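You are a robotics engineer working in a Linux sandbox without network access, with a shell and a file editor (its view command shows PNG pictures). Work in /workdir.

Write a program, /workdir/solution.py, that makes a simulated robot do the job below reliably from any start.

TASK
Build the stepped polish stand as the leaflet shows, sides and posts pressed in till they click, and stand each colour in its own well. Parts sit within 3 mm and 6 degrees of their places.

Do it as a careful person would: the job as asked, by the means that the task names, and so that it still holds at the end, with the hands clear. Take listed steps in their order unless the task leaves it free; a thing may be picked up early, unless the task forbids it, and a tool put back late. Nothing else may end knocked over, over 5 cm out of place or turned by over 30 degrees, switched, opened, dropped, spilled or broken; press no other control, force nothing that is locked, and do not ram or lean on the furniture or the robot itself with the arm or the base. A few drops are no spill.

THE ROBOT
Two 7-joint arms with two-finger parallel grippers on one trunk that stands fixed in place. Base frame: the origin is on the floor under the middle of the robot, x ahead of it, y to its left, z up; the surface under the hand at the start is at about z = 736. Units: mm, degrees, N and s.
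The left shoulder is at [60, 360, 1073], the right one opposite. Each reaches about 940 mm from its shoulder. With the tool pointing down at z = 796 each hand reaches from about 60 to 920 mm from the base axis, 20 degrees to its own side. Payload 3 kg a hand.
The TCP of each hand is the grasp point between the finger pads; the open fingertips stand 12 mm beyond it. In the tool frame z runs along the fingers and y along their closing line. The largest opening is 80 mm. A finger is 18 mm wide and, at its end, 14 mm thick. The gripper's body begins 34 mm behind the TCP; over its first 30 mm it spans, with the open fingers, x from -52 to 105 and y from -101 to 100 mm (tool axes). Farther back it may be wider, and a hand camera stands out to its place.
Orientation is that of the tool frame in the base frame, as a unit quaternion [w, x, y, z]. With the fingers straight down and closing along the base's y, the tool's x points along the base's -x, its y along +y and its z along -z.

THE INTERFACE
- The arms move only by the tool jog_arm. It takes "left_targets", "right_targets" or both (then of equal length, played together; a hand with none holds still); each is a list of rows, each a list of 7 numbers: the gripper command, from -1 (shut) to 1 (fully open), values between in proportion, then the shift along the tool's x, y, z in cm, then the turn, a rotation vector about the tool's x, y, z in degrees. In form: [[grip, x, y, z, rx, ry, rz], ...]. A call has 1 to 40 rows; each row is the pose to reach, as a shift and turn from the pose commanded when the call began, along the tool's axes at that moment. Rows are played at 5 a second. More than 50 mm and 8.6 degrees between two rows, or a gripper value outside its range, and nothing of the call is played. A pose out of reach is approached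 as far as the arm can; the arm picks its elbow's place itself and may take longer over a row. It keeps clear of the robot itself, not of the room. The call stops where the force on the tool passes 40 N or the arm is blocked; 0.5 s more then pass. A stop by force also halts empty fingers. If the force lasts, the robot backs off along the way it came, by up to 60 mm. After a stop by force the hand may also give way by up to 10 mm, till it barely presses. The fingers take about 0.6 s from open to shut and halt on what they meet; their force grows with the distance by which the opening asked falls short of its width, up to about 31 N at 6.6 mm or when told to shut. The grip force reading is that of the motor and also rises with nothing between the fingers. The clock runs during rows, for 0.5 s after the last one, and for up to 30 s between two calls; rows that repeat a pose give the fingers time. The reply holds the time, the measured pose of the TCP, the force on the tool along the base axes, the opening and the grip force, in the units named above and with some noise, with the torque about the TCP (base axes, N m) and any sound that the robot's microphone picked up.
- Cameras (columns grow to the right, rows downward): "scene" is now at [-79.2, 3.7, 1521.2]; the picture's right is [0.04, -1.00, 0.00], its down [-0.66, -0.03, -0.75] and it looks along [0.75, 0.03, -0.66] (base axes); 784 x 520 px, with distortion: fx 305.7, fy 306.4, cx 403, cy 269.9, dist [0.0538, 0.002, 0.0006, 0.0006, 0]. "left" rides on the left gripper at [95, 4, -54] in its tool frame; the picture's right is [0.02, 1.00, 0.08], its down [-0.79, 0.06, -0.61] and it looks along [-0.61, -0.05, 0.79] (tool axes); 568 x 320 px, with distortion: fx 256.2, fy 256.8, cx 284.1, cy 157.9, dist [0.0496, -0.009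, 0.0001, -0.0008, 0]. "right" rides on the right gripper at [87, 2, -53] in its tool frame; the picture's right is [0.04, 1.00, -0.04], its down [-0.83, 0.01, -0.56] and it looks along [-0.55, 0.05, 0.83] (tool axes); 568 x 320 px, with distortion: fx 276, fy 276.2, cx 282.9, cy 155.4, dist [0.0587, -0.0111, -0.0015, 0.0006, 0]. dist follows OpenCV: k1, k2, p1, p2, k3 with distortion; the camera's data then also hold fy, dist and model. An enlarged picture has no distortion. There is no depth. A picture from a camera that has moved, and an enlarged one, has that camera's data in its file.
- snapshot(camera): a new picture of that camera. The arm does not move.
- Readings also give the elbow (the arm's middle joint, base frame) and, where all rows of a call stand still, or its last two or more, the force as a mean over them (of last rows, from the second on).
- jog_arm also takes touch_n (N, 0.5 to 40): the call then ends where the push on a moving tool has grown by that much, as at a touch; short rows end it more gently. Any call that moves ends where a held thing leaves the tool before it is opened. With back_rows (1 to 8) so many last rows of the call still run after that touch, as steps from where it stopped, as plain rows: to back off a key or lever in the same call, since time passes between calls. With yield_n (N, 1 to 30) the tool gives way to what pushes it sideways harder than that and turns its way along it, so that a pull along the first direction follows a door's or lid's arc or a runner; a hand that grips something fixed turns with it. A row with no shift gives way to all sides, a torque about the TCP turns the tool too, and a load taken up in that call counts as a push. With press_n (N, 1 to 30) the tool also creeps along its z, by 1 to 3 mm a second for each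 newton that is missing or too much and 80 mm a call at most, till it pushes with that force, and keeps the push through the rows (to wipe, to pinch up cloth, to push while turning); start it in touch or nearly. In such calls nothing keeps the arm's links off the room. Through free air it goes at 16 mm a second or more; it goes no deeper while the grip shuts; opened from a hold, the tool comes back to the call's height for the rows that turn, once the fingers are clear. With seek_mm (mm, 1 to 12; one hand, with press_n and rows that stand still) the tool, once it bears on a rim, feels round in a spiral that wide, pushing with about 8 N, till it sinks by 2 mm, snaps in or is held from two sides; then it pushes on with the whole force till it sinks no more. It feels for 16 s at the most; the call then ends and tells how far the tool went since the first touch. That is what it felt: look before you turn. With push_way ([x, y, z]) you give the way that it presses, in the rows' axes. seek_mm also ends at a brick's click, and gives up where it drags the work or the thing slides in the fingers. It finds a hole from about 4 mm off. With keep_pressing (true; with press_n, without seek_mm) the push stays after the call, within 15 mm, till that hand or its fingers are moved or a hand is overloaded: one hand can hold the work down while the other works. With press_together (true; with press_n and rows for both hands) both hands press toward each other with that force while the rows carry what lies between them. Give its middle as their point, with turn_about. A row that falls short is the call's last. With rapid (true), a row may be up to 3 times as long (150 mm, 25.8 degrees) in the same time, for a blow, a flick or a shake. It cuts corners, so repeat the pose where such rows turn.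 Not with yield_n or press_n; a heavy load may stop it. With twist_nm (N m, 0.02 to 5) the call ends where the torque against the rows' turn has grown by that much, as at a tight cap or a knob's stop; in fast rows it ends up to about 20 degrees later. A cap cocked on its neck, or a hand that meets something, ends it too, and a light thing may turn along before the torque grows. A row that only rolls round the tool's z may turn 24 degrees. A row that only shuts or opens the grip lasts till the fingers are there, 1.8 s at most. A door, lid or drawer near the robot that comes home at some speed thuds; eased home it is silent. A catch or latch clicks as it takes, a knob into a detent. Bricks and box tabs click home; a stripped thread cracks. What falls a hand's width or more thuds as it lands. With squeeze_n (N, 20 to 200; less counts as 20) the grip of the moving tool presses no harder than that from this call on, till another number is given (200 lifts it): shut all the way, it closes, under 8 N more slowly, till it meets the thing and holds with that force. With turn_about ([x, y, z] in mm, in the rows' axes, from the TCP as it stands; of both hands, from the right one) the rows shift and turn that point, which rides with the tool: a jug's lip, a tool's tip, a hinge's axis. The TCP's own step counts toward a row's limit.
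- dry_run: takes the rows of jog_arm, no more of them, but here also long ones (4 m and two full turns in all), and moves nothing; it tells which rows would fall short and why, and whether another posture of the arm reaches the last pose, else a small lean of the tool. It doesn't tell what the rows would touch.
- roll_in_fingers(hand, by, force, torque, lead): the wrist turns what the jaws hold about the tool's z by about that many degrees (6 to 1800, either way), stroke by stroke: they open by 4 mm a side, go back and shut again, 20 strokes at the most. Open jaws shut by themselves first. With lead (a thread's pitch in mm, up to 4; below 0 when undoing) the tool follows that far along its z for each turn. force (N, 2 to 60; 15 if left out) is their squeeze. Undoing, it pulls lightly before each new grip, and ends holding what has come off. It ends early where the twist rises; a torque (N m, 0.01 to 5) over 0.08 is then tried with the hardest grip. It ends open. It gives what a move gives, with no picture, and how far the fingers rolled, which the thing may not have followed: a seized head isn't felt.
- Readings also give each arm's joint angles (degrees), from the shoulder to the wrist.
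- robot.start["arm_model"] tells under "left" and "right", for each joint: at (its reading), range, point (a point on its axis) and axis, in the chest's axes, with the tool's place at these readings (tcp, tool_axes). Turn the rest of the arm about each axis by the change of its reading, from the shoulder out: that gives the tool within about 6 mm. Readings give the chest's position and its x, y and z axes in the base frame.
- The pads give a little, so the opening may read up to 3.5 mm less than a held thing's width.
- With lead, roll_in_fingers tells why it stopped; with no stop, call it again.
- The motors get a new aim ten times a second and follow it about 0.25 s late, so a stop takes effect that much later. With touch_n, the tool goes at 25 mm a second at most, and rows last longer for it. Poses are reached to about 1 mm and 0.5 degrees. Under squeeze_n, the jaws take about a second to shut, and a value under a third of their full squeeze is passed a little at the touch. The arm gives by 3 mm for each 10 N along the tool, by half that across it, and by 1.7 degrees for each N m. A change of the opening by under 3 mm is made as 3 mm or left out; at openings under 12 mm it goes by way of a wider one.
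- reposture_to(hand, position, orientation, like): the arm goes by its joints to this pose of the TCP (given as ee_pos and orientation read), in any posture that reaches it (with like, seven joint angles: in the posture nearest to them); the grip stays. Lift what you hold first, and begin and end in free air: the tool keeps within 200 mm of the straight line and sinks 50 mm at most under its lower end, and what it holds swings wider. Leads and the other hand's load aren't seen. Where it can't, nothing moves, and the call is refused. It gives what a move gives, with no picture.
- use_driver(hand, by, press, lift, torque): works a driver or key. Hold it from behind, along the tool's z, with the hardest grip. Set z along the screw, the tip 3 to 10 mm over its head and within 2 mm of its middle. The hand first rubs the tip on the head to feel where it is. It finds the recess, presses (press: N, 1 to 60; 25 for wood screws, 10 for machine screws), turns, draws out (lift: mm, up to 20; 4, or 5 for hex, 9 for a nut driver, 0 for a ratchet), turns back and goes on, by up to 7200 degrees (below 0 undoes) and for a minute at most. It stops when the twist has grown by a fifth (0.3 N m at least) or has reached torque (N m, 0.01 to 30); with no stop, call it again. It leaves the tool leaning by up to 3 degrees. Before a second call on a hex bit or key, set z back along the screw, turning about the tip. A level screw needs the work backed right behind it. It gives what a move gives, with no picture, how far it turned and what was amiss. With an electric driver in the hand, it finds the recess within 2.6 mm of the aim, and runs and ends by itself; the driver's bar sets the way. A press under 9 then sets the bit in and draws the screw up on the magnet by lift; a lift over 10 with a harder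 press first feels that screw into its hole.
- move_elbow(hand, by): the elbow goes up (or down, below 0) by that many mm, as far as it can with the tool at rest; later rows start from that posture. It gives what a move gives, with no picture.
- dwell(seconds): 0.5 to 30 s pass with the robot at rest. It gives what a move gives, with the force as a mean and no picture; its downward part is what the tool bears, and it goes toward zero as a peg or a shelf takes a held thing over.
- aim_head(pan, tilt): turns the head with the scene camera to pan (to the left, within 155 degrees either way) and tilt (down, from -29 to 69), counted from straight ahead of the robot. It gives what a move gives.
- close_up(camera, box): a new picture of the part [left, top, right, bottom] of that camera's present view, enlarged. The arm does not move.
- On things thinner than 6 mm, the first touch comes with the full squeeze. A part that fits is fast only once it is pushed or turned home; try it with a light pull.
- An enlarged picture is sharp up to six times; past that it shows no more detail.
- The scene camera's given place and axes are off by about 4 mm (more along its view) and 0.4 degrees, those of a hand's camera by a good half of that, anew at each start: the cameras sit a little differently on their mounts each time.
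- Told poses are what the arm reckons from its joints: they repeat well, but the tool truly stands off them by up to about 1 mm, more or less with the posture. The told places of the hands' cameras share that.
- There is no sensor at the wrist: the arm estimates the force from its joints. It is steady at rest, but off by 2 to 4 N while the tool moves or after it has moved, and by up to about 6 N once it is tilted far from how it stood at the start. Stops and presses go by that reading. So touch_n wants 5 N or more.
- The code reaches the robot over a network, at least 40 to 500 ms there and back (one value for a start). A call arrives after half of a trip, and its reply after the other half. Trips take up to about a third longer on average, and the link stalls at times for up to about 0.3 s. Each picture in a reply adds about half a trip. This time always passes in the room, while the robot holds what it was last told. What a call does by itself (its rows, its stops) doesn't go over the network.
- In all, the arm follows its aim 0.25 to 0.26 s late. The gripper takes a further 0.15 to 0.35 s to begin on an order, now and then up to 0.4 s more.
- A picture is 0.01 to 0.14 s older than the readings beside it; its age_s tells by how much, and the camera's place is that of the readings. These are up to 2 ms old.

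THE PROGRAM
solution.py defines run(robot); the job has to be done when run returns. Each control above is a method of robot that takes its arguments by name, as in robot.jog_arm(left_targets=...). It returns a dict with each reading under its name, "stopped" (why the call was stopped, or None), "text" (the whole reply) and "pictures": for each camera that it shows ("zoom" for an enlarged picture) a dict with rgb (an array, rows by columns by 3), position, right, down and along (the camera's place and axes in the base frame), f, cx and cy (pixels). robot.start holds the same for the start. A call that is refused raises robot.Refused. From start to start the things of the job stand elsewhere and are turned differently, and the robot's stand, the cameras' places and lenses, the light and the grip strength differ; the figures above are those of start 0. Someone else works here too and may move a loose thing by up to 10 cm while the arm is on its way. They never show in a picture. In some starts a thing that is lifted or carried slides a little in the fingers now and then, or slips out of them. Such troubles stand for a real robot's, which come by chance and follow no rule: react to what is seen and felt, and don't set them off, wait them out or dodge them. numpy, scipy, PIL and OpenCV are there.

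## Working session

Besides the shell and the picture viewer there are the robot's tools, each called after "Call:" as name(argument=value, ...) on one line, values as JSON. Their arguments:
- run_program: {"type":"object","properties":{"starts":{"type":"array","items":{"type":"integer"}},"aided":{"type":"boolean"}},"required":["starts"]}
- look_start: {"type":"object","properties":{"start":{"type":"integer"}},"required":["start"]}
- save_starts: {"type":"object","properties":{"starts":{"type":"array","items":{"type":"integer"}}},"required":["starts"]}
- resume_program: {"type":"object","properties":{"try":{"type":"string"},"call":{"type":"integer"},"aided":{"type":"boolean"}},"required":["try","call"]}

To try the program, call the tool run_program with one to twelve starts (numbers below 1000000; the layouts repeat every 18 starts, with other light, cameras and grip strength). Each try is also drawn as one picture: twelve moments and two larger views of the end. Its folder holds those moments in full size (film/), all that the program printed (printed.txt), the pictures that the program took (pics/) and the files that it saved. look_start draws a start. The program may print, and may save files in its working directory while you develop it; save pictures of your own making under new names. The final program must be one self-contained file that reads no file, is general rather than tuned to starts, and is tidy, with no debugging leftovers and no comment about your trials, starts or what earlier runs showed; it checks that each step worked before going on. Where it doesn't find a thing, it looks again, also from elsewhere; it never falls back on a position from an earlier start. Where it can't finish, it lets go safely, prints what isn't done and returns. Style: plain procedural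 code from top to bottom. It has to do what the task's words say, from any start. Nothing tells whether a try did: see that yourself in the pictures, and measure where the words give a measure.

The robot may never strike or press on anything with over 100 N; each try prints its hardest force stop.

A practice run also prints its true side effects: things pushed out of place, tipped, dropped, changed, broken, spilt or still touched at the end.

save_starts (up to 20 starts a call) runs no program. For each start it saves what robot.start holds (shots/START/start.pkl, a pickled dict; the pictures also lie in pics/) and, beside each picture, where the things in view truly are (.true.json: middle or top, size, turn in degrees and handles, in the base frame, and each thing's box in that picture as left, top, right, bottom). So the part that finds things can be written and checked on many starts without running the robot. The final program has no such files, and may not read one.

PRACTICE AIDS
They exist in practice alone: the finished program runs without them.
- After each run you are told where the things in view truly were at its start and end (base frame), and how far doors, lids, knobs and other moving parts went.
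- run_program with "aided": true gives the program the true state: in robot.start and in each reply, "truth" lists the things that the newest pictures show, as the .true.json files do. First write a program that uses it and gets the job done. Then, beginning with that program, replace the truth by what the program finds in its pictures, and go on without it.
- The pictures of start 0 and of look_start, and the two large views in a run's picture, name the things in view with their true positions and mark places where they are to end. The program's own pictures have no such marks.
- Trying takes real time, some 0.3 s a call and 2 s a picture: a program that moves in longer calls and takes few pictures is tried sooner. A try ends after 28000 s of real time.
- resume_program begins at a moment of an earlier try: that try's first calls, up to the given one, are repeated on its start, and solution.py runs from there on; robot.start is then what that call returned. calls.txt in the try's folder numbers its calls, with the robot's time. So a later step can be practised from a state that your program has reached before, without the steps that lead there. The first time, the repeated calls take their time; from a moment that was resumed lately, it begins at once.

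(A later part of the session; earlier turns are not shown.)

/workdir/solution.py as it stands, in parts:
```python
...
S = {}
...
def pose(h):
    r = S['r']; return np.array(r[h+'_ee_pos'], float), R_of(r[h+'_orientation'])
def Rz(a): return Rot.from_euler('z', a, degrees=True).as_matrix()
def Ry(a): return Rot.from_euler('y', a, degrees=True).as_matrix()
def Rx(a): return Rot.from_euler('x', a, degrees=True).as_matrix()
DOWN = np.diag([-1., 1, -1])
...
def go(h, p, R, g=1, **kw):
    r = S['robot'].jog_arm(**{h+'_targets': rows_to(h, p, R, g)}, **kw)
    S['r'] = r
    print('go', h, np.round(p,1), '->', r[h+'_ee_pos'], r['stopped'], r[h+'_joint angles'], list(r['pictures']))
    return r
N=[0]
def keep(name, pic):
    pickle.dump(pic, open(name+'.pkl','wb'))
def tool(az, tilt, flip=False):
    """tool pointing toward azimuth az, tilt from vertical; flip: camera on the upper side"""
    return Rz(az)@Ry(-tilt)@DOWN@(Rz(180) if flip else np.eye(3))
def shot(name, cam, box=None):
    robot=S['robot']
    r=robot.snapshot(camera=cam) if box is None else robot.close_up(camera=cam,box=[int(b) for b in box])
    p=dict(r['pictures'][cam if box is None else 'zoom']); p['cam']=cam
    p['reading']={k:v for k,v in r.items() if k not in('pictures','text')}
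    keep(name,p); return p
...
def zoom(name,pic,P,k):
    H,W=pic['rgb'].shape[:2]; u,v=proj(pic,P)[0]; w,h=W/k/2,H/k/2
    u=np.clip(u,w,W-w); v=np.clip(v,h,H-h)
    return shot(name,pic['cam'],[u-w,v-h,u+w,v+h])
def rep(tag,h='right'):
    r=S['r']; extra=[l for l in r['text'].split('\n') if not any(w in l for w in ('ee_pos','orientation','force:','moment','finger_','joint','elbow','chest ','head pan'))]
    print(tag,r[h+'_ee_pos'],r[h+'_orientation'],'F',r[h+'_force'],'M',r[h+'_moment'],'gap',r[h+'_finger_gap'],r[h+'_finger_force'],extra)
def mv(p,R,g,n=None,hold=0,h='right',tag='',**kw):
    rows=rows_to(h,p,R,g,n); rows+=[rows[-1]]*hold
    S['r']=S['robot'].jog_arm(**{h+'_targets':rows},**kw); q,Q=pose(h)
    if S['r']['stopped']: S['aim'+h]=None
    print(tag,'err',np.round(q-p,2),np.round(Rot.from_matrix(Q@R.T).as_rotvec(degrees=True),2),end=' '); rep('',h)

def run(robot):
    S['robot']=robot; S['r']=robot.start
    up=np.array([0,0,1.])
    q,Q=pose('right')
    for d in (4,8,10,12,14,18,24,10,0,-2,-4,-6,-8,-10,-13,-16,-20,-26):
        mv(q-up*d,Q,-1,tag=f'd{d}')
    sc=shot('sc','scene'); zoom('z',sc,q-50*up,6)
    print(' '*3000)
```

```bash
cd /workdir && grep close runs/007_start0/printed.txt | cut -c1-200; grep d24 runs/009_start0/printed.txt | cut -c200-900; python3 - <<'E'
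src=open('solution.py').read()
head=src[:src.index('def run(robot):')]
open('solution.py','w').write(head+'''
def run(robot):
    S['robot']=robot; S['r']=robot.start
    up=np.array([0,0,1.])
    q,Q=pose('right'); L=[]
    for d in (3,6,7,8,9,10,11,12,14,18,20,10,5,2,0,-1,-2,-3,-4,-5,-6,-7,-8,-9,-10,-12):
        mv(q-up*d,Q,-1,tag=f'd{d}'); L.append(S['r'])
    print(set(k for r in L for k in r))
    r=robot.jog_arm(right_targets=[[-1,0,0,0,0,0,0]]*8,press_n=25,seek_mm=3); print(r['text'])
    keep('L',L)
    print(' '*3000)
''')
E
```

```text
close err [0.18 0.16 0.31] [-0.16 -0.16 -0.06]  [781.5, -147.6, 808.1] [0.0, -0.698, 0.716, -0.002] F [-0.8, -0.3, 0.7] M [0.11, 0.06, -0.18] gap 8.5 31.3 {'stopped': None, 'time_s': 14.3}
t 40 N', 'stopped in row 1 (right hand): the force on the tool passed its limit at 40 N (the readings are from after the stop); the commanded pose is now the measured one']
```

Call:
resume_program(try="007_start0", call=40)

```text
start 0: the program ran to its end; ended at 75 s after 27 calls; force stops 0; side effects: polish side is still touched; picture: runs/010_start0/film.png
truly, at the start (base frame, mm): header sign middle [829.0, 291.0, 768.0], turned 92.0 degrees; bottle ledge middle [613.0, 293.0, 750.0], turned 83.0 degrees; black tester bottle middle [692.0, -127.0, 779.0], turned 102.0 degrees; beige tester bottle middle [729.0, -305.0, 779.0], turned -9.0 degrees; pink tester bottle middle [607.0, -124.0, 779.0], turned -77.0 degrees; red tester bottle middle [729.0, -114.0, 779.0], turned 50.0 degrees; bottle ledge middle [692.0, 281.0, 750.0], turned 90.0 degrees; teal tester bottle middle [671.0, -259.0, 779.0], turned -120.0 degrees; yellow tester bottle middle [676.0, -311.0, 779.0], turned -32.0 degrees;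 blue tester bottle middle [638.0, -289.0, 779.0], turned 62.0 degrees; purple tester bottle middle [733.0, -254.0, 779.0], turned 60.0 degrees; bottle ledge middle [768.0, 280.0, 750.0], turned 97.0 degrees; green tester bottle middle [723.0, -176.0, 779.0], turned 109.0 degrees; white tester bottle middle [634.0, -240.0, 779.0], turned -39.0 degrees; brown tester bottle middle [676.0, -172.0, 779.0], turned -115.0 degrees; orange tester bottle middle [638.0, -194.0, 779.0], turned 77.0 degrees
truly, at the end (base frame, mm): header sign middle [829.0, 291.0, 768.0], turned 92.0 degrees; bottle ledge middle [613.0, 293.0, 750.0], turned 83.0 degrees; black tester bottle middle [692.0, -127.0, 779.0], turned 102.0 degrees; pink tester bottle middle [607.0, -124.0, 779.0], turned -77.0 degrees; red tester bottle middle [729.0, -114.0, 779.0], turned 50.0 degrees; bottle ledge middle [692.0, 282.0, 750.0], turned 90.0 degrees; purple tester bottle middle [733.0, -254.0, 779.0], turned 60.0 degrees; bottle ledge middle [768.0, 280.0, 750.0], turned 97.0 degrees; green tester bottle middle [723.0, -176.0, 779.0], turned 109.0 degrees; white tester bottle middle [634.0, -240.0, 779.0], turned -39.0 degrees; brown tester bottle middle [676.0, -172.0, 779.0], turned -115.0 degrees; orange tester bottle middle [638.0, -194.0, 779.0], turned 77.0 degrees; stepped side middle [739.0, -57.0, 797.0], turned -88.0 degrees; stepped side middle [855.0, -179.0, 788.0], turned 2.0 degrees; stand base middle [749.0, 35.0, 752.0], turned -88.0 degrees; polish work board middle [732.0, 35.0, 750.0], turned -88.0 degrees
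```

```bash
cd /workdir && cat runs/010_start0/printed.txt | cut -c1-360 | sed 's/\[[-0-9.]*, -0.02[0-9]*, 1.0, [-0-9.]*\]//'
```

```text
d3 err [0.1 0.  2.8] [0. 0. 0.]  [775.6, -56.9, 817.2]  F [1.2, 1.2, 4.2] M [-0.04, -0.05, 0.08] gap 8.5 30.8 ['time_s: 44.9']
d6 err [0.5 0.2 5.5] [-0.    0.23  0.11]  [776.0, -56.7, 816.9]  F [0.6, 1.1, 9.2] M [-0.1, 0.16, 0.09] gap 8.5 31.0 ['time_s: 45.8']
d7 err [0.6 0.2 6.3] [-0.    0.23  0.11]  [776.1, -56.7, 816.7]  F [0.8, 0.8, 10.0] M [-0.11, 0.14, 0.06] gap 8.5 31.0 ['time_s: 46.7']
d8 err [1.  0.3 7. ] [-0.    0.23  0.11]  [776.5, -56.6, 816.4]  F [0.7, 0.8, 11.0] M [-0.1, 0.22, 0.1] gap 8.5 30.9 ['time_s: 47.6']
d9 err [1.3 0.2 7.6] [-0.    0.11  0.11]  [776.8, -56.7, 816.0]  F [-0.3, 0.6, 11.8] M [-0.11, 0.15, 0.02] gap 8.5 30.7 ['time_s: 48.4']
d10 err [1.2 0.2 8.5] [-0.    0.    0.11]  [776.7, -56.7, 815.9]  F [0.9, 0.6, 13.0] M [-0.12, 0.11, 0.11] gap 8.5 30.9 ['time_s: 49.3']
d11 err [1.2 0.3 9.5] [ 0.   -0.11  0.11]  [776.7, -56.6, 815.9]  F [0.2, 0.2, 14.6] M [-0.13, 0.12, 0.09] gap 8.5 31.4 ['time_s: 50.2']
d12 err [ 1.2  0.3 10.5] [ 0.   -0.23  0.11]  [776.7, -56.6, 815.9]  F [-1.2, -0.3, 16.6] M [-0.13, 0.08, 0.09] gap 8.5 31.4 ['time_s: 51.1']
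d14 err [ 1.3  0.4 12.5] [ 0.   -0.23  0.11]  [776.8, -56.5, 815.9]  F [-2.8, -1.1, 19.3] M [-0.12, 0.12, 0.09] gap 8.5 31.0 ['time_s: 52.0']
d18 err [ 1.4  0.4 16.5] [ 0.12 -0.34  0.11]  [776.9, -56.5, 815.9]  F [-6.2, -1.2, 25.9] M [-0.12, 0.03, 0.06] gap 8.5 31.0 ['time_s: 52.8']
d20 err [ 1.5  0.5 18.5] [ 0.13 -0.57  0.11]  [777.0, -56.4, 815.9]  F [-8.5, -2.1, 29.3] M [-0.14, 0.01, 0.07] gap 8.5 30.8 ['time_s: 53.7']
d10 err [1.6 0.5 8.5] [ 0.13 -0.57  0.11]  [777.1, -56.4, 815.9]  F [-1.4, 0.9, 14.4] M [-0.04, -0.17, 0.08] gap 8.5 31.0 ['time_s: 54.6']
d5 err [1.4 0.2 3.5] [ 0.01 -0.46 -0.  ]  [776.9, -56.7, 815.9]  F [2.1, 1.6, 5.5] M [-0.06, -0.22, 0.07] gap 8.5 30.8 ['time_s: 55.4']
d2 err [ 1.3 -0.1  0.6] [ 0.01 -0.34 -0.11]  [776.8, -57.0, 816.0] [0.004, -0.019, 1.0, 0.0] F [4.3, 2.2, 2.3] M [-0.02, -0.22, -0.02] gap 8.5 31.4 ['time_s: 56.3']
d0 err [ 0.5 -0.3 -0.8] [ 0.   -0.23 -0.11]  [776.0, -57.2, 816.6] [0.003, -0.019, 1.0, 0.0] F [2.1, 1.9, 0.2] M [0.02, -0.26, -0.02] gap 8.5 30.5 ['time_s: 57.2']
d-1 err [ 0.1 -0.3 -1.2] [ 0.   -0.23 -0.11]  [775.6, -57.2, 817.2] [0.003, -0.019, 1.0, 0.0] F [1.8, 1.8, -0.5] M [-0.01, -0.23, -0.04] gap 8.5 30.6 ['time_s: 58.1']
d-2 err [-0.1 -0.3 -1.3] [ 0.   -0.11 -0.  ]  [775.4, -57.2, 818.1]  F [0.2, 1.6, -0.4] M [-0.03, -0.12, -0.01] gap 8.5 31.1 ['time_s: 59.0']
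d-3 err [ 0.1 -0.5 -0.8] [0. 0. 0.]  [775.6, -57.4, 819.6]  F [-0.1, 1.6, -1.0] M [-0.09, -0.12, -0.06] gap 8.5 30.7 ['time_s: 59.8']
d-4 err [ 0.  -0.1 -0.9] [0. 0. 0.]  [775.5, -57.0, 820.5]  F [-0.5, 1.7, -1.0] M [-0.06, -0.13, -0.05] gap 8.5 31.1 ['time_s: 60.7']
d-5 err [ 0.2 -0.3 -0.8] [0. 0. 0.]  [775.7, -57.2, 821.6]  F [-0.7, 1.6, -1.3] M [-0.06, -0.15, -0.1] gap 8.5 31.4 ['time_s: 61.5']
d-6 err [-0.4 -0.4 -0.8] [ 0.   -0.23 -0.11]  [775.1, -57.3, 822.6] [0.003, -0.019, 1.0, 0.0] F [1.3, 1.5, -1.4] M [-0.13, -0.19, -0.07] gap 8.5 31.1 ['time_s: 62.4']
d-7 err [-0.3 -0.3 -1.2] [0. 0. 0.]  [775.2, -57.2, 823.2]  F [0.3, 1.4, -1.5] M [-0.14, -0.08, -0.13] gap 8.5 30.7 ['time_s: 63.3']
d-8 err [-0.3 -0.4 -1.3] [0. 0. 0.]  [775.2, -57.3, 824.1]  F [0.4, 1.3, -1.2] M [-0.09, -0.05, -0.12] gap 8.5 31.1 ['time_s: 64.2']
d-9 err [ 0.  -0.5 -0.9] [0. 0. 0.]  [775.5, -57.4, 825.5]  F [0.3, 1.1, -1.3] M [-0.07, -0.08, -0.13] gap 8.5 30.7 ['time_s: 65.0']
d-10 err [-0.2 -0.4 -1.2] [0. 0. 0.]  [775.3, -57.3, 826.2]  F [0.0, 0.8, -1.4] M [-0.02, -0.09, -0.15] gap 8.5 30.6 ['time_s: 65.9']
d-12 err [ 0.1 -0.3 -1.1] [0. 0. 0.]  [775.6, -57.2, 828.3]  F [0.1, 0.7, -1.9] M [-0.02, -0.1, -0.17] gap 8.5 31.0 ['time_s: 66.8']
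{'left_orientation', 'left_force', 'left_finger_force', 'right_force', 'chest axes', 'right_finger_force', 'right_ee_pos', 'left_moment', 'right_moment', 'head pan, tilt', 'left_ee_pos', 'pictures', 'chest position', 'right_finger_gap', "right joints allow a turn about the tool's z of", 'time_s', 'left_joint angles', 'stopped', 'text', 'right_elbow', 'left_f
time_s: 75.3
left_ee_pos: [399.9, 519.7, 1050.0]
left_orientation: [-0.001, 0.0, 1.0, 0.0]
left_force: [0.3, 0.5, -2.7]
left_mean force: [0.21, 0.12, -1.62]
left_moment: [-0.06, 0.01, -0.17]
left_finger_gap: 79.9
left_finger_force: 0.0
left_joint angles: [-3.0, -31.2, -21.2, 150.6, -12.6, 59.5, -14.8]
left_elbow: [-40.1, 384.9, 1382.7]
right_ee_pos: [773.2, -56.4, 815.8]
right_orientation: [0.002, -0.013, 1.0, -0.01]
right_force: [1.1, -0.7, 1.3]
right_mean force: [-0.18, 0.06, 6.89]
right_moment: [0.11, 0.0, -0.06]
right_finger_gap: 8.5
right_finger_force: 31.1
right_joint angles: [25.1, 61.4, -3.0, 59.9, 1.7, 59.0, 21.3]
right_elbow: [348.9, -230.1, 1152.0]
right joints allow a turn about the tool's z of: [110.0, -240.0]
the right tool went since the first touch: [-2.4, 0.7, -0.2]
chest position: [0.3, 0.1, 1073.2]
chest axes: [[1.0, 0.0, -0.0001], [0.0, 1.0, 0.0], [0.0001, 0.0, 1.0]]
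head pan, tilt: [2.5, 41.6]
stopped in row 8 (right hand): it sank and bears again, or is held from two sides; the commanded pose is now the measured one
                                                                                                                                                                                                                                                                                                                                                                        
```

```bash
cd /workdir
python3 - <<'E'
src=open('solution.py').read()
head=src[:src.index('def run(robot):')]
open('dev/lib1.py','w').write(head)
open('solution.py','w').write(head+'''
def run(robot):
    S['robot']=robot; S['r']=robot.start
    go('left',[400,520,1050],DOWN); sc=shot('sc','scene')
    s=.932; z0=742.55; up=np.array([0,0,1.]); G=tool(0,25,True); gp=np.array([0,0,47])*s
    R=Rz(88.6)@G; p=np.array([780.5,-181.3,z0])+Rz(88.6)@gp
    mv([650,-150,1050],R,-.4)
    mv(p+200*up,R,-.4); mv(p+60*up,R,-.4); mv(p,R,-.4,6)
    mv(p,R,-1,tag='close'); shot('held0','right'); mv(p+30*up,R,-1,4); mv(p+200*up,R,-1)
    B=Rz(2.46); R=B@G; p=np.array([750.2,35.4,z0])+B@(np.array([-14,-100,8])*s+gp)
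    mv([700,-100,1030],Rz(-150)@tool(0,0,True),-1); mv([700,-100,1030],Rz(-50)@tool(0,0,True),-1)
    mv(p+130*up,R,-1); mv(p+18*up,R,-1,6); shot('hover','right')
    mv(p+3*up,R,-1,9,tag='in',touch_n=7)
    for d in (0,3,6,8,10,12,14,16,18,20,5,0,-3,-6):
        mv(p-up*d,R,-1,tag=f'd{d}')
    mv(p,R,-1); mv(p,R,-.4); mv(p+220*up,R,-.4)
    G=tool(0,0,False); gp=np.array([0,0,160])*s
    R=Rz(100.5)@G; p=np.array([786.7,-320.9,z0])+gp
    mv(p+120*up,R,0); mv(p,R,0,8); mv(p,R,-1,tag='close'); shot('held1','right'); mv(p+130*up,R,-1)
    R=B@G; p=np.array([750.2,35.4,z0])+B@(np.array([74,-70,8])*s+gp)
    mv(p+130*up,R,-1); mv(p+18*up,R,-1,6); shot('hover1','right'); zoom('hoverS',sc,p-120*up,6)
    mv(p+3*up,R,-1,9,tag='in',touch_n=7)
    for d in (0,3,6,8,10,12,14,16,18,20,5,0,-3,-6):
        mv(p-up*d,R,-1,tag=f'd{d}')
    mv(p,R,-1); mv(p,R,0); mv(p+60*up,R,0);  mv([660,-220,950],DOWN,0); zoom('endS',sc,p-120*up,6)
    print(' '*3000)
''')
E
```

```text
(no output)
```

Call:
run_program(starts=[0])

```text
start 0: the program ran to its end; ended at 81 s after 62 calls; force stops 0; side effects: none; picture: runs/011_start0/film.png
truly, at the start (base frame, mm): header sign middle [829.0, 291.0, 768.0], turned 92.0 degrees; bottle ledge middle [613.0, 293.0, 750.0], turned 83.0 degrees; black tester bottle middle [692.0, -127.0, 779.0], turned 102.0 degrees; beige tester bottle middle [729.0, -305.0, 779.0], turned -9.0 degrees; pink tester bottle middle [607.0, -124.0, 779.0], turned -77.0 degrees; red tester bottle middle [729.0, -114.0, 779.0], turned 50.0 degrees; bottle ledge middle [692.0, 281.0, 750.0], turned 90.0 degrees; teal tester bottle middle [671.0, -259.0, 779.0], turned -120.0 degrees; yellow tester bottle middle [676.0, -311.0, 779.0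], turned -32.0 degrees; blue tester bottle middle [638.0, -289.0, 779.0], turned 62.0 degrees; purple tester bottle middle [733.0, -254.0, 779.0], turned 60.0 degrees; bottle ledge middle [768.0, 280.0, 750.0], turned 97.0 degrees; green tester bottle middle [723.0, -176.0, 779.0], turned 109.0 degrees; white tester bottle middle [634.0, -240.0, 779.0], turned -39.0 degrees; brown tester bottle middle [676.0, -172.0, 779.0], turned -115.0 degrees; orange tester bottle middle [638.0, -194.0, 779.0], turned 77.0 degrees
truly, at the end (base frame, mm): header sign middle [829.0, 291.0, 768.0], turned 92.0 degrees; bottle ledge middle [613.0, 293.0, 750.0], turned 83.0 degrees; black tester bottle middle [692.0, -126.0, 779.0], turned 102.0 degrees; beige tester bottle middle [730.0, -305.0, 779.0], turned -9.0 degrees; pink tester bottle middle [607.0, -124.0, 779.0], turned -77.0 degrees; red tester bottle middle [729.0, -114.0, 779.0], turned 50.0 degrees; bottle ledge middle [692.0, 282.0, 750.0], turned 90.0 degrees; teal tester bottle middle [671.0, -259.0, 779.0], turned -120.0 degrees; yellow tester bottle middle [676.0, -311.0, 779.0], turned -32.0 degrees; blue tester bottle middle [638.0, -289.0, 779.0], turned 62.0 degrees; purple tester bottle middle [733.0, -254.0, 779.0], turned 60.0 degrees; bottle ledge middle [768.0, 280.0, 750.0], turned 97.0 degrees; green tester bottle middle [723.0, -176.0, 779.0], turned 109.0 degrees; white tester bottle middle [634.0, -240.0, 779.0], turned -39.0 degrees; brown tester bottle middle [676.0, -172.0, 779.0], turned -115.0 degrees; orange tester bottle middle [639.0, -194.0, 779.0], turned 77.0 degrees
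```

```bash
cd /workdir && cat runs/011_start0/printed.txt | cut -c1-330 | sed 's/\[[-0-9.]*, [-0-9.]*, [-0-9.]*, [-0-9.]*\]//'
```

```text
go left [ 400  520 1050] -> [400.2, 519.4, 1049.6] None [-3.0, -31.2, -21.2, 150.7, -12.6, 59.4, -14.8] []
 err [0.  0.6 0.6] [ 0.16  0.16 -0.06]  [650.0, -149.4, 1050.6]  F [-0.7, -2.4, 0.1] M [0.28, -0.24, -0.11] gap 24.4 0.0 ['time_s: 6.9']
 err [ 0.2  -0.2   0.55] [0.09 0.17 0.27]  [780.7, -181.5, 986.9]  F [0.4, -0.6, -0.6] M [0.22, -0.08, -0.17] gap 24.4 0.1 ['time_s: 8.4']
 err [0.3  0.6  0.75] [0.08 0.01 0.24]  [780.8, -180.7, 847.1]  F [-0.3, -1.3, -0.4] M [0.15, -0.17, -0.17] gap 24.4 0.1 ['time_s: 9.9']
 err [0.4  0.2  0.55] [0.16 0.09 0.26]  [780.9, -181.1, 786.9]  F [0.3, -2.1, -0.1] M [0.37, -0.03, -0.05] gap 24.4 0.0 ['time_s: 11.8']
close err [0.4  0.1  0.75] [0.16 0.09 0.26]  [780.9, -181.2, 787.1]  F [0.3, -2.0, 0.3] M [0.4, 0.0, -0.03] gap 8.5 31.1 ['time_s: 13.0']
 err [0.2  0.   0.65] [0.01 0.09 0.26]  [780.7, -181.3, 817.0]  F [0.9, -0.9, -1.7] M [0.23, 0.04, -0.19] gap 8.5 31.0 ['time_s: 14.8']
 err [-0.3   0.1   0.15] [-0.01 -0.05  0.14]  [780.2, -181.2, 986.5]  F [0.5, -1.4, 0.3] M [0.36, -0.08, -0.06] gap 8.5 31.0 ['time_s: 16.4']
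 err [-0.3  0.1  0.7] [-0.27 -0.31  0.02]  [699.7, -99.9, 1030.7]  F [1.4, 0.8, -1.1] M [0.01, 0.03, -0.08] gap 8.5 31.1 ['time_s: 20.5']
 err [ 0.1 -0.1  0.2] [-0.16  0.2  -0.05]  [700.1, -100.1, 1030.2]  F [0.1, 0.1, -0.4] M [0.18, -0.06, -0.18] gap 8.5 31.0 ['time_s: 23.8']
 err [-0.46 -0.23 -0.11] [ 0.07 -0.18 -0.1 ]  [740.7, -58.5, 923.7]  F [1.6, 0.5, -0.6] M [0.13, 0.02, 0.01] gap 8.5 31.1 ['time_s: 26.2']
 err [-0.06 -0.03  0.19] [ 0.07 -0.18 -0.1 ]  [741.1, -58.3, 812.0]  F [2.3, 0.2, 0.3] M [0.1, 0.18, -0.05] gap 8.5 31.6 ['time_s: 28.0']
in err [ 0.74 -0.23  7.89] [ 0.08  0.16 -0.21]  [741.9, -58.5, 804.7]  F [3.0, 0.1, 0.9] M [0.11, 0.32, -0.01] gap 8.5 30.5 ['time_s: 30.6', "stopped in row 8 (right hand): the force on the tool changed by as much as was asked; the commanded pose now lies on the row's line, as far along as the tool g
d0 err [ 1.64 -0.63  5.79] [ 0.15 -0.18  0.04]  [742.8, -58.9, 799.6]  F [5.7, -1.3, 11.1] M [-0.11, 0.5, -0.03] gap 8.5 31.0 ['time_s: 31.4']
d3 err [ 1.64 -0.53  8.79] [ 0.02 -0.32  0.13]  [742.8, -58.8, 799.6]  F [3.7, -2.5, 14.7] M [-0.1, 0.42, -0.08] gap 8.5 31.4 ['time_s: 32.3']
d6 err [ 1.64 -0.43 11.79] [ 0.13 -0.43  0.15]  [742.8, -58.7, 799.6]  F [2.3, -3.4, 20.0] M [-0.1, 0.46, -0.07] gap 8.5 31.3 ['time_s: 33.2']
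d8 err [ 1.64 -0.33 13.69] [ 0.11 -0.54  0.26]  [742.8, -58.6, 799.5]  F [1.8, -2.7, 22.8] M [-0.1, 0.47, -0.06] gap 8.5 30.9 ['time_s: 34.1']
d10 err [ 1.64 -0.33 15.69] [ 0.22 -0.54  0.29]  [742.8, -58.6, 799.5]  F [0.5, -3.5, 26.3] M [-0.13, 0.51, -0.04] gap 8.5 31.2 ['time_s: 35.0']
d12 err [ 1.74 -0.23 17.69] [ 0.23 -0.65  0.29]  [742.9, -58.5, 799.5]  F [-0.8, -4.3, 29.7] M [-0.12, 0.48, -0.04] gap 8.5 31.0 ['time_s: 35.8']
d14 err [ 1.74 -0.23 19.69] [ 0.23 -0.9   0.29]  [742.9, -58.5, 799.5]  F [-2.1, -5.4, 33.1] M [-0.14, 0.45, -0.01] gap 8.5 31.0 ['time_s: 36.7']
d16 err [ 1.84 -0.13 21.59] [ 0.24 -1.12  0.29]  [743.0, -58.4, 799.4]  F [-3.8, -6.3, 36.5] M [-0.16, 0.4, 0.02] gap 8.5 31.0 ['time_s: 37.6']
d18 err [ 2.34 -0.13 14.29] [ 0.17 -1.01  0.04]  [743.5, -58.4, 790.1]  F [0.7, -2.6, 22.8] M [-0.06, 0.08, -0.15] gap 8.5 31.4 ['time_s: 38.4']
d20 err [ 2.34 -0.03 16.29] [ 0.28 -1.01  0.06]  [743.5, -58.3, 790.1]  F [1.3, -2.6, 27.1] M [-0.09, 0.45, 0.02] gap 8.5 31.2 ['time_s: 39.3']
d5 err [-0.06 -0.53  1.29] [ 0.13 -0.43  0.15]  [741.1, -58.8, 790.1]  F [3.8, 1.6, 3.5] M [0.04, 0.25, -0.12] gap 8.5 31.4 ['time_s: 40.2']
d0 err [-0.86 -0.23 -0.21] [-0.01 -0.18  0.24]  [740.3, -58.5, 793.6]  F [1.6, 0.9, 0.3] M [0.12, 0.11, -0.08] gap 8.5 30.6 ['time_s: 41.1']
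d-3 err [ 0.14 -0.23  0.29] [ 0.11 -0.32  0.26]  [741.3, -58.5, 797.1]  F [1.1, 1.4, -0.2] M [0.07, 0.04, -0.09] gap 8.5 31.3 ['time_s: 42.0']
d-6 err [ 0.04 -0.23  0.39] [ 0.11 -0.32  0.26]  [741.2, -58.5, 800.2]  F [1.4, 1.3, -0.5] M [0.08, 0.02, -0.13] gap 8.5 30.8 ['time_s: 43.1']
 err [ 0.34 -0.03  0.49] [ 0.02 -0.32  0.13]  [741.5, -58.3, 794.3]  F [1.9, 0.3, 0.9] M [0.08, -0.02, 0.02] gap 8.5 30.7 ['time_s: 43.9']
 err [-0.66 -0.13  0.19] [ 0.02 -0.32  0.13]  [740.5, -58.4, 794.0]  F [1.7, 1.4, 1.2] M [0.09, 0.02, -0.01] gap 24.4 0.1 ['time_s: 45.2']
 err [-1.06  0.17  0.19] [-0.01 -0.18  0.24]  [740.1, -58.1, 1014.0]  F [1.9, 0.8, -0.3] M [0.13, 0.13, -0.14] gap 24.4 0.1 ['time_s: 47.1']
 err [-0.3   0.8   0.83] [ 0.09 -0.07  0.05]  [786.4, -320.1, 1012.5]  F [0.5, 0.9, 1.4] M [-0.12, 0.01, -0.2] gap 40.3 0.0 ['time_s: 50.0']
 err [0.3  0.7  1.13] [ 0.09 -0.07  0.21]  [787.0, -320.2, 892.8]  F [0.8, 0.1, 0.4] M [0.18, 0.11, -0.1] gap 40.3 0.1 ['time_s: 52.2']
close err [0.3  0.6  0.93] [ 0.09 -0.07  0.21]  [787.0, -320.3, 892.6]  F [0.6, 0.0, 0.4] M [0.19, 0.13, -0.1] gap 14.8 30.9 ['time_s: 53.7']
 err [-0.1   0.5   1.23] [0.   0.   0.21]  [786.6, -320.4, 1022.9]  F [-0.7, 0.2, -1.1] M [0.13, -0.11, -0.11] gap 14.8 30.8 ['time_s: 55.5']
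 err [-12.2  -85.58  -2.03] [-0.11 -0.35 29.48]  [809.7, -112.4, 1027.1]  F [1.1, 0.3, -0.2] M [0.08, 0.06, -0.07] gap 14.8 31.4 ['time_s: 58.3', 'right hand out of reach, approached as far as the arm can: row 10 (row 10: the arm is stretched; short by 19.0 mm and 6.0 degrees)']
 err [-11.5  -86.08  -1.43] [-0.11 -0.35 28.86]  [810.4, -112.9, 915.7]  F [0.5, 1.2, 0.5] M [-0.09, -0.08, -0.13] gap 14.8 31.3 ['time_s: 60.2']
in err [-11.5  -86.08  -1.93] [-0.11 -0.23 28.86]  [810.4, -112.9, 900.2]  F [0.5, -0.2, 0.9] M [0.02, -0.1, -0.02] gap 14.8 31.1 ['time_s: 63.1']
d0 err [-11.1  -85.98  -1.73] [-0.11 -0.35 28.86]  [810.8, -112.8, 897.4]  F [0.2, -0.2, 1.2] M [0.05, -0.11, -0.03] gap 14.8 31.0 ['time_s: 64.0']
d3 err [-11.2  -85.88  -1.73] [-0.11 -0.35 28.86]  [810.7, -112.7, 894.4]  F [0.2, 0.1, 1.6] M [0.03, -0.12, -0.07] gap 14.8 31.4 ['time_s: 64.9']
d6 err [-11.3  -85.88  -0.53] [-0.11 -0.23 28.86]  [810.6, -112.7, 892.6]  F [0.5, -0.1, 3.4] M [-0.09, -0.11, -0.09] gap 14.8 31.2 ['time_s: 65.8']
d8 err [-11.3  -85.78   1.47] [-0.11 -0.23 28.86]  [810.6, -112.6, 892.6]  F [0.0, -0.2, 7.5] M [-0.06, 0.02, -0.09] gap 14.8 31.1 ['time_s: 66.7']
d10 err [-11.1  -85.78   3.47] [-0.11 -0.23 28.97]  [810.8, -112.6, 892.6]  F [0.0, -0.5, 10.0] M [0.0, 0.13, -0.09] gap 14.8 31.2 ['time_s: 67.6']
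d12 err [-11.4  -85.78   5.47] [-0.22 -0.47 28.86]  [810.5, -112.6, 892.6]  F [-0.3, -0.7, 12.9] M [0.01, 0.13, -0.09] gap 14.8 31.4 ['time_s: 68.5']
d14 err [-10.8  -85.88   7.37] [ 1.000e-02 -3.500e-01  2.897e+01]  [811.1, -112.7, 892.5]  F [-0.7, 0.9, 15.0] M [0.02, 0.2, -0.11] gap 14.8 31.2 ['time_s: 69.3']
d16 err [-10.5  -85.48   9.47] [-0.11 -0.47 28.86]  [811.4, -112.3, 892.6]  F [-0.3, -0.7, 17.6] M [-0.08, 0.17, -0.09] gap 14.8 31.6 ['time_s: 70.2']
d18 err [-10.2  -85.48  11.47] [-0.1  -0.58 28.86]  [811.7, -112.3, 892.6]  F [-0.6, 0.4, 20.3] M [-0.06, 0.17, -0.11] gap 14.8 31.1 ['time_s: 71.1']
d20 err [ -9.9  -85.68  13.37] [-0.1  -0.81 28.97]  [812.0, -112.5, 892.5]  F [-2.1, -0.3, 23.2] M [0.0, 0.14, -0.11] gap 14.8 31.4 ['time_s: 72.0']
d5 err [-11.7  -86.38  -1.63] [-0.11 -0.35 28.86]  [810.2, -113.2, 892.5]  F [0.9, -0.2, 1.9] M [0.0, -0.08, -0.2] gap 14.8 31.1 ['time_s: 72.8']
d0 err [-11.8  -85.78  -1.33] [-0.11 -0.35 28.86]  [810.1, -112.6, 897.8]  F [-0.3, -0.1, -0.2] M [0.08, -0.09, -0.17] gap 14.8 31.4 ['time_s: 73.7']
d-3 err [-12.   -85.98  -0.83] [-0.11 -0.35 28.86]  [809.9, -112.8, 901.3]  F [-0.2, -0.6, 0.2] M [0.15, -0.08, -0.2] gap 14.8 31.1 ['time_s: 74.6']
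d-6 err [-11.9  -85.98  -2.03] [-0.11 -0.35 28.86]  [810.0, -112.8, 903.1]  F [-0.2, -0.8, 0.0] M [0.13, -0.05, -0.22] gap 14.8 31.0 ['time_s: 75.5']
 err [-12.1  -86.18  -1.43] [-0.11 -0.35 28.86]  [809.8, -113.0, 897.7]  F [0.3, -1.1, 0.6] M [0.18, -0.06, -0.06] gap 14.8 31.1 ['time_s: 76.3']
 err [-12.1  -86.18  -1.43] [-0.11 -0.35 28.86]  [809.8, -113.0, 897.7]  F [0.6, -0.6, 0.7] M [0.13, -0.01, -0.06] gap 40.0 0.0 ['time_s: 77.6']
 err [-12.3  -85.98  -1.83] [-0.11 -0.35 28.97]  [809.6, -112.8, 957.3]  F [0.7, 0.3, -0.6] M [0.07, 0.05, -0.12] gap 40.0 0.1 ['time_s: 78.7']
 err [ 101.8 -140.2   -1.6] [-0.12 -0.58 29.07]  [761.8, -360.2, 948.4]  F [0.5, 0.8, 0.4] M [0.07, 0.16, -0.16] gap 40.0 0.0 ['time_s: 80.8']
                                                                                                                                                                                                                                                                                                                                          
```

```bash
cd /workdir && sed -n '10,18p' runs/011_start0/calls.txt; cp dev/lib1.py solution.py; cat >> solution.py <<'E'
def path(poses,g,tag='',h='right',**kw):
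    p0,R0=S.get('aim'+h) or pose(h); S['aim'+h]=poses[-1]
    rows=[[g,*(R0.T@(p-p0)/10),*Rot.from_matrix(R0.T@R).as_rotvec(degrees=True)] for p,R in poses]
    S['r']=S['robot'].jog_arm(**{h+'_targets':rows},**kw); q,Q=pose(h); p,R=poses[-1]
    if S['r']['stopped']: S['aim'+h]=None
    print(tag,'err',np.round(q-p,2),np.round(Rot.from_matrix(Q@R.T).as_rotvec(degrees=True),2),end=' '); rep('',h)
def corner(B,seat,G,gp,half,sg,ang,tag):
    c=np.array([half[0]*sg[0],half[1]*sg[1],0]); sg3=np.array([*sg,0.])
    def P(inset,depth,kx,ky):
        T=Ry(sg[0]*ang[0]*kx)@Rx(-sg[1]*ang[1]*ky)
        return seat+B@(c-sg3*inset+[0,0,11.2-depth]+T@(gp-c)),B@T@G
    def seq(a,b,n): return [P(*(np.array(a)+(np.array(b)-a)*k/n)) for k in range(1,n+1)]
    k0,k1,k2,k3,k4,k5=(2,-6,1,1),(2,1.8,1,1),(-1.3,2.6,1,1),(-1.3,4.5,1 if ang[0]<5 else 0,0),(-1,5,0,0),(0,8,0,0)
    path(seq((0,-8,0,0),k0,3),-1,tag+' tilt'); path(seq(k0,k1,4),-1,'  dip'); path(seq(k1,k2,4),-1,'  slide'); path(seq(k2,k3,8),-1,'  unroll'); path(seq(k3,k4,4)+seq(k4,k5,3),-1,'  level')
def run(robot):
    S['robot']=robot; S['r']=robot.start
    s=.932; z0=742.55; up=np.array([0,0,1.]); G=tool(0,25,True); gp=np.array([0,0,47])*s
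    B=Rz(2.46); R=B@G; p=np.array([750.2,35.4,z0])+B@(np.array([-14,-100,8])*s+gp)
    S['aimright']=(p+18*up,R); sc=shot('sc','scene')
    for e in ((1,1,.5),(-1,-1,-.5),(1,-1,.5),(-1,1,-.5),(0,0,0)):
        seat=np.array([750.7+e[0],35.4+e[1],z0])+B@(np.array([-14,-100,8])*s); C=Rz(2.46+e[2])
        if e!=(1,1,.5): mv(p+19*up,R,-1,3)
        corner(C,seat,G,gp,(70.3*s,4.4*s),(-1,1),(2.5,14),str(e)); p=seat+C@gp; R=C@G
    for d in (0,3,6,8,10,12,14,16,18,20,5,0):
        mv(p-up*d,R,-1,tag=f'd{d}')
    mv(p,R,-.4); mv(p+160*up,R,-.4); mv([700,-200,1000],Rz(-90)@tool(0,0,True),0)
    G=tool(0,0,False); gp=np.array([0,0,160])*s
    G=tool(0,15,False)
    R=Rz(100.5)@G; p=np.array([786.7,-320.9,z0])+gp
    mv(p+100*up,R,0); mv(p,R,0,8); mv(p,R,-1,tag='close'); shot('held1','right'); mv(p+110*up,R,-1); mv([740,-30,1000],B@G,-1)
    R=B@G; p=np.array([750.2,35.4,z0])+B@(np.array([74,-70,8])*s+gp)
    mv(p+[-40,20,50],R,-1); mv(p+19*up,R,-1,6); shot('hover1','right'); zoom('hoverS',sc,p-120*up,6)
    for e in ((1,1,2),(-1,-1,-2),(0,0,0)):
        seat=np.array([750.7+e[0],35.4+e[1],z0])+B@(np.array([74,-70,8])*s); C=Rz(2.46+e[2])
        mv(p+19*up,R,-1,3)
        corner(C,seat,G,gp,(7.85*s,7.85*s),(-1,-1),(8,8),str(e)); p=seat+C@gp; R=C@G
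    for d in (0,3,6,8,10,12,14,16,18,20,5,0,-3,-6):
        mv(p-up*d,R,-1,tag=f'd{d}')
    mv(p,R,-1); mv(p,R,0); mv(p+[-20,0,60],R,0);  mv([660,-220,950],DOWN,0); zoom('endS',sc,p-120*up,6)
    print(' '*3000)
E
```

```text
10 16.4 s jog_arm
11 20.5 s jog_arm
12 23.8 s jog_arm
13 26.2 s jog_arm
14 28.0 s jog_arm
15 28.2 s snapshot
16 30.6 s jog_arm
17 31.4 s jog_arm
18 32.3 s jog_arm
```

Call:
resume_program(try="011_start0", call=15)

```text
start 0: the program ran to its end; ended at 159 s after 92 calls; force stops 0; side effects: none; picture: runs/012_start0/film.png
truly, at the start (base frame, mm): header sign middle [829.0, 291.0, 768.0], turned 92.0 degrees; bottle ledge middle [613.0, 293.0, 750.0], turned 83.0 degrees; black tester bottle middle [692.0, -127.0, 779.0], turned 102.0 degrees; beige tester bottle middle [729.0, -305.0, 779.0], turned -9.0 degrees; pink tester bottle middle [607.0, -124.0, 779.0], turned -77.0 degrees; red tester bottle middle [729.0, -114.0, 779.0], turned 50.0 degrees; bottle ledge middle [692.0, 281.0, 750.0], turned 90.0 degrees; teal tester bottle middle [671.0, -259.0, 779.0], turned -120.0 degrees; yellow tester bottle middle [676.0, -311.0, 779.0], turned -32.0 degrees; blue tester bottle middle [638.0, -289.0, 779.0], turned 62.0 degrees; purple tester bottle middle [733.0, -254.0, 779.0], turned 60.0 degrees; bottle ledge middle [768.0, 280.0, 750.0], turned 97.0 degrees; green tester bottle middle [723.0, -176.0, 779.0], turned 109.0 degrees; white tester bottle middle [634.0, -240.0, 779.0], turned -39.0 degrees; brown tester bottle middle [676.0, -172.0, 779.0], turned -115.0 degrees; orange tester bottle middle [638.0, -194.0, 779.0], turned 77.0 degrees
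truly, at the end (base frame, mm): header sign middle [829.0, 291.0, 768.0], turned 92.0 degrees; bottle ledge middle [613.0, 293.0, 750.0], turned 83.0 degrees; black tester bottle middle [692.0, -126.0, 779.0], turned 102.0 degrees; beige tester bottle middle [730.0, -305.0, 779.0], turned -9.0 degrees; pink tester bottle middle [607.0, -124.0, 779.0], turned -77.0 degrees; red tester bottle middle [729.0, -114.0, 779.0], turned 50.0 degrees; bottle ledge middle [692.0, 282.0, 750.0], turned 90.0 degrees; teal tester bottle middle [671.0, -259.0, 779.0], turned -120.0 degrees; yellow tester bottle middle [677.0, -311.0, 779.0], turned -32.0 degrees; blue tester bottle middle [638.0, -289.0, 779.0], turned 62.0 degrees; purple tester bottle middle [733.0, -254.0, 779.0], turned 60.0 degrees; bottle ledge middle [768.0, 280.0, 750.0], turned 97.0 degrees; green tester bottle middle [723.0, -176.0, 779.0], turned 109.0 degrees; white tester bottle middle [634.0, -240.0, 779.0], turned -39.0 degrees; brown tester bottle middle [676.0, -171.0, 779.0], turned -115.0 degrees; orange tester bottle middle [639.0, -194.0, 779.0], turned 77.0 degrees
```

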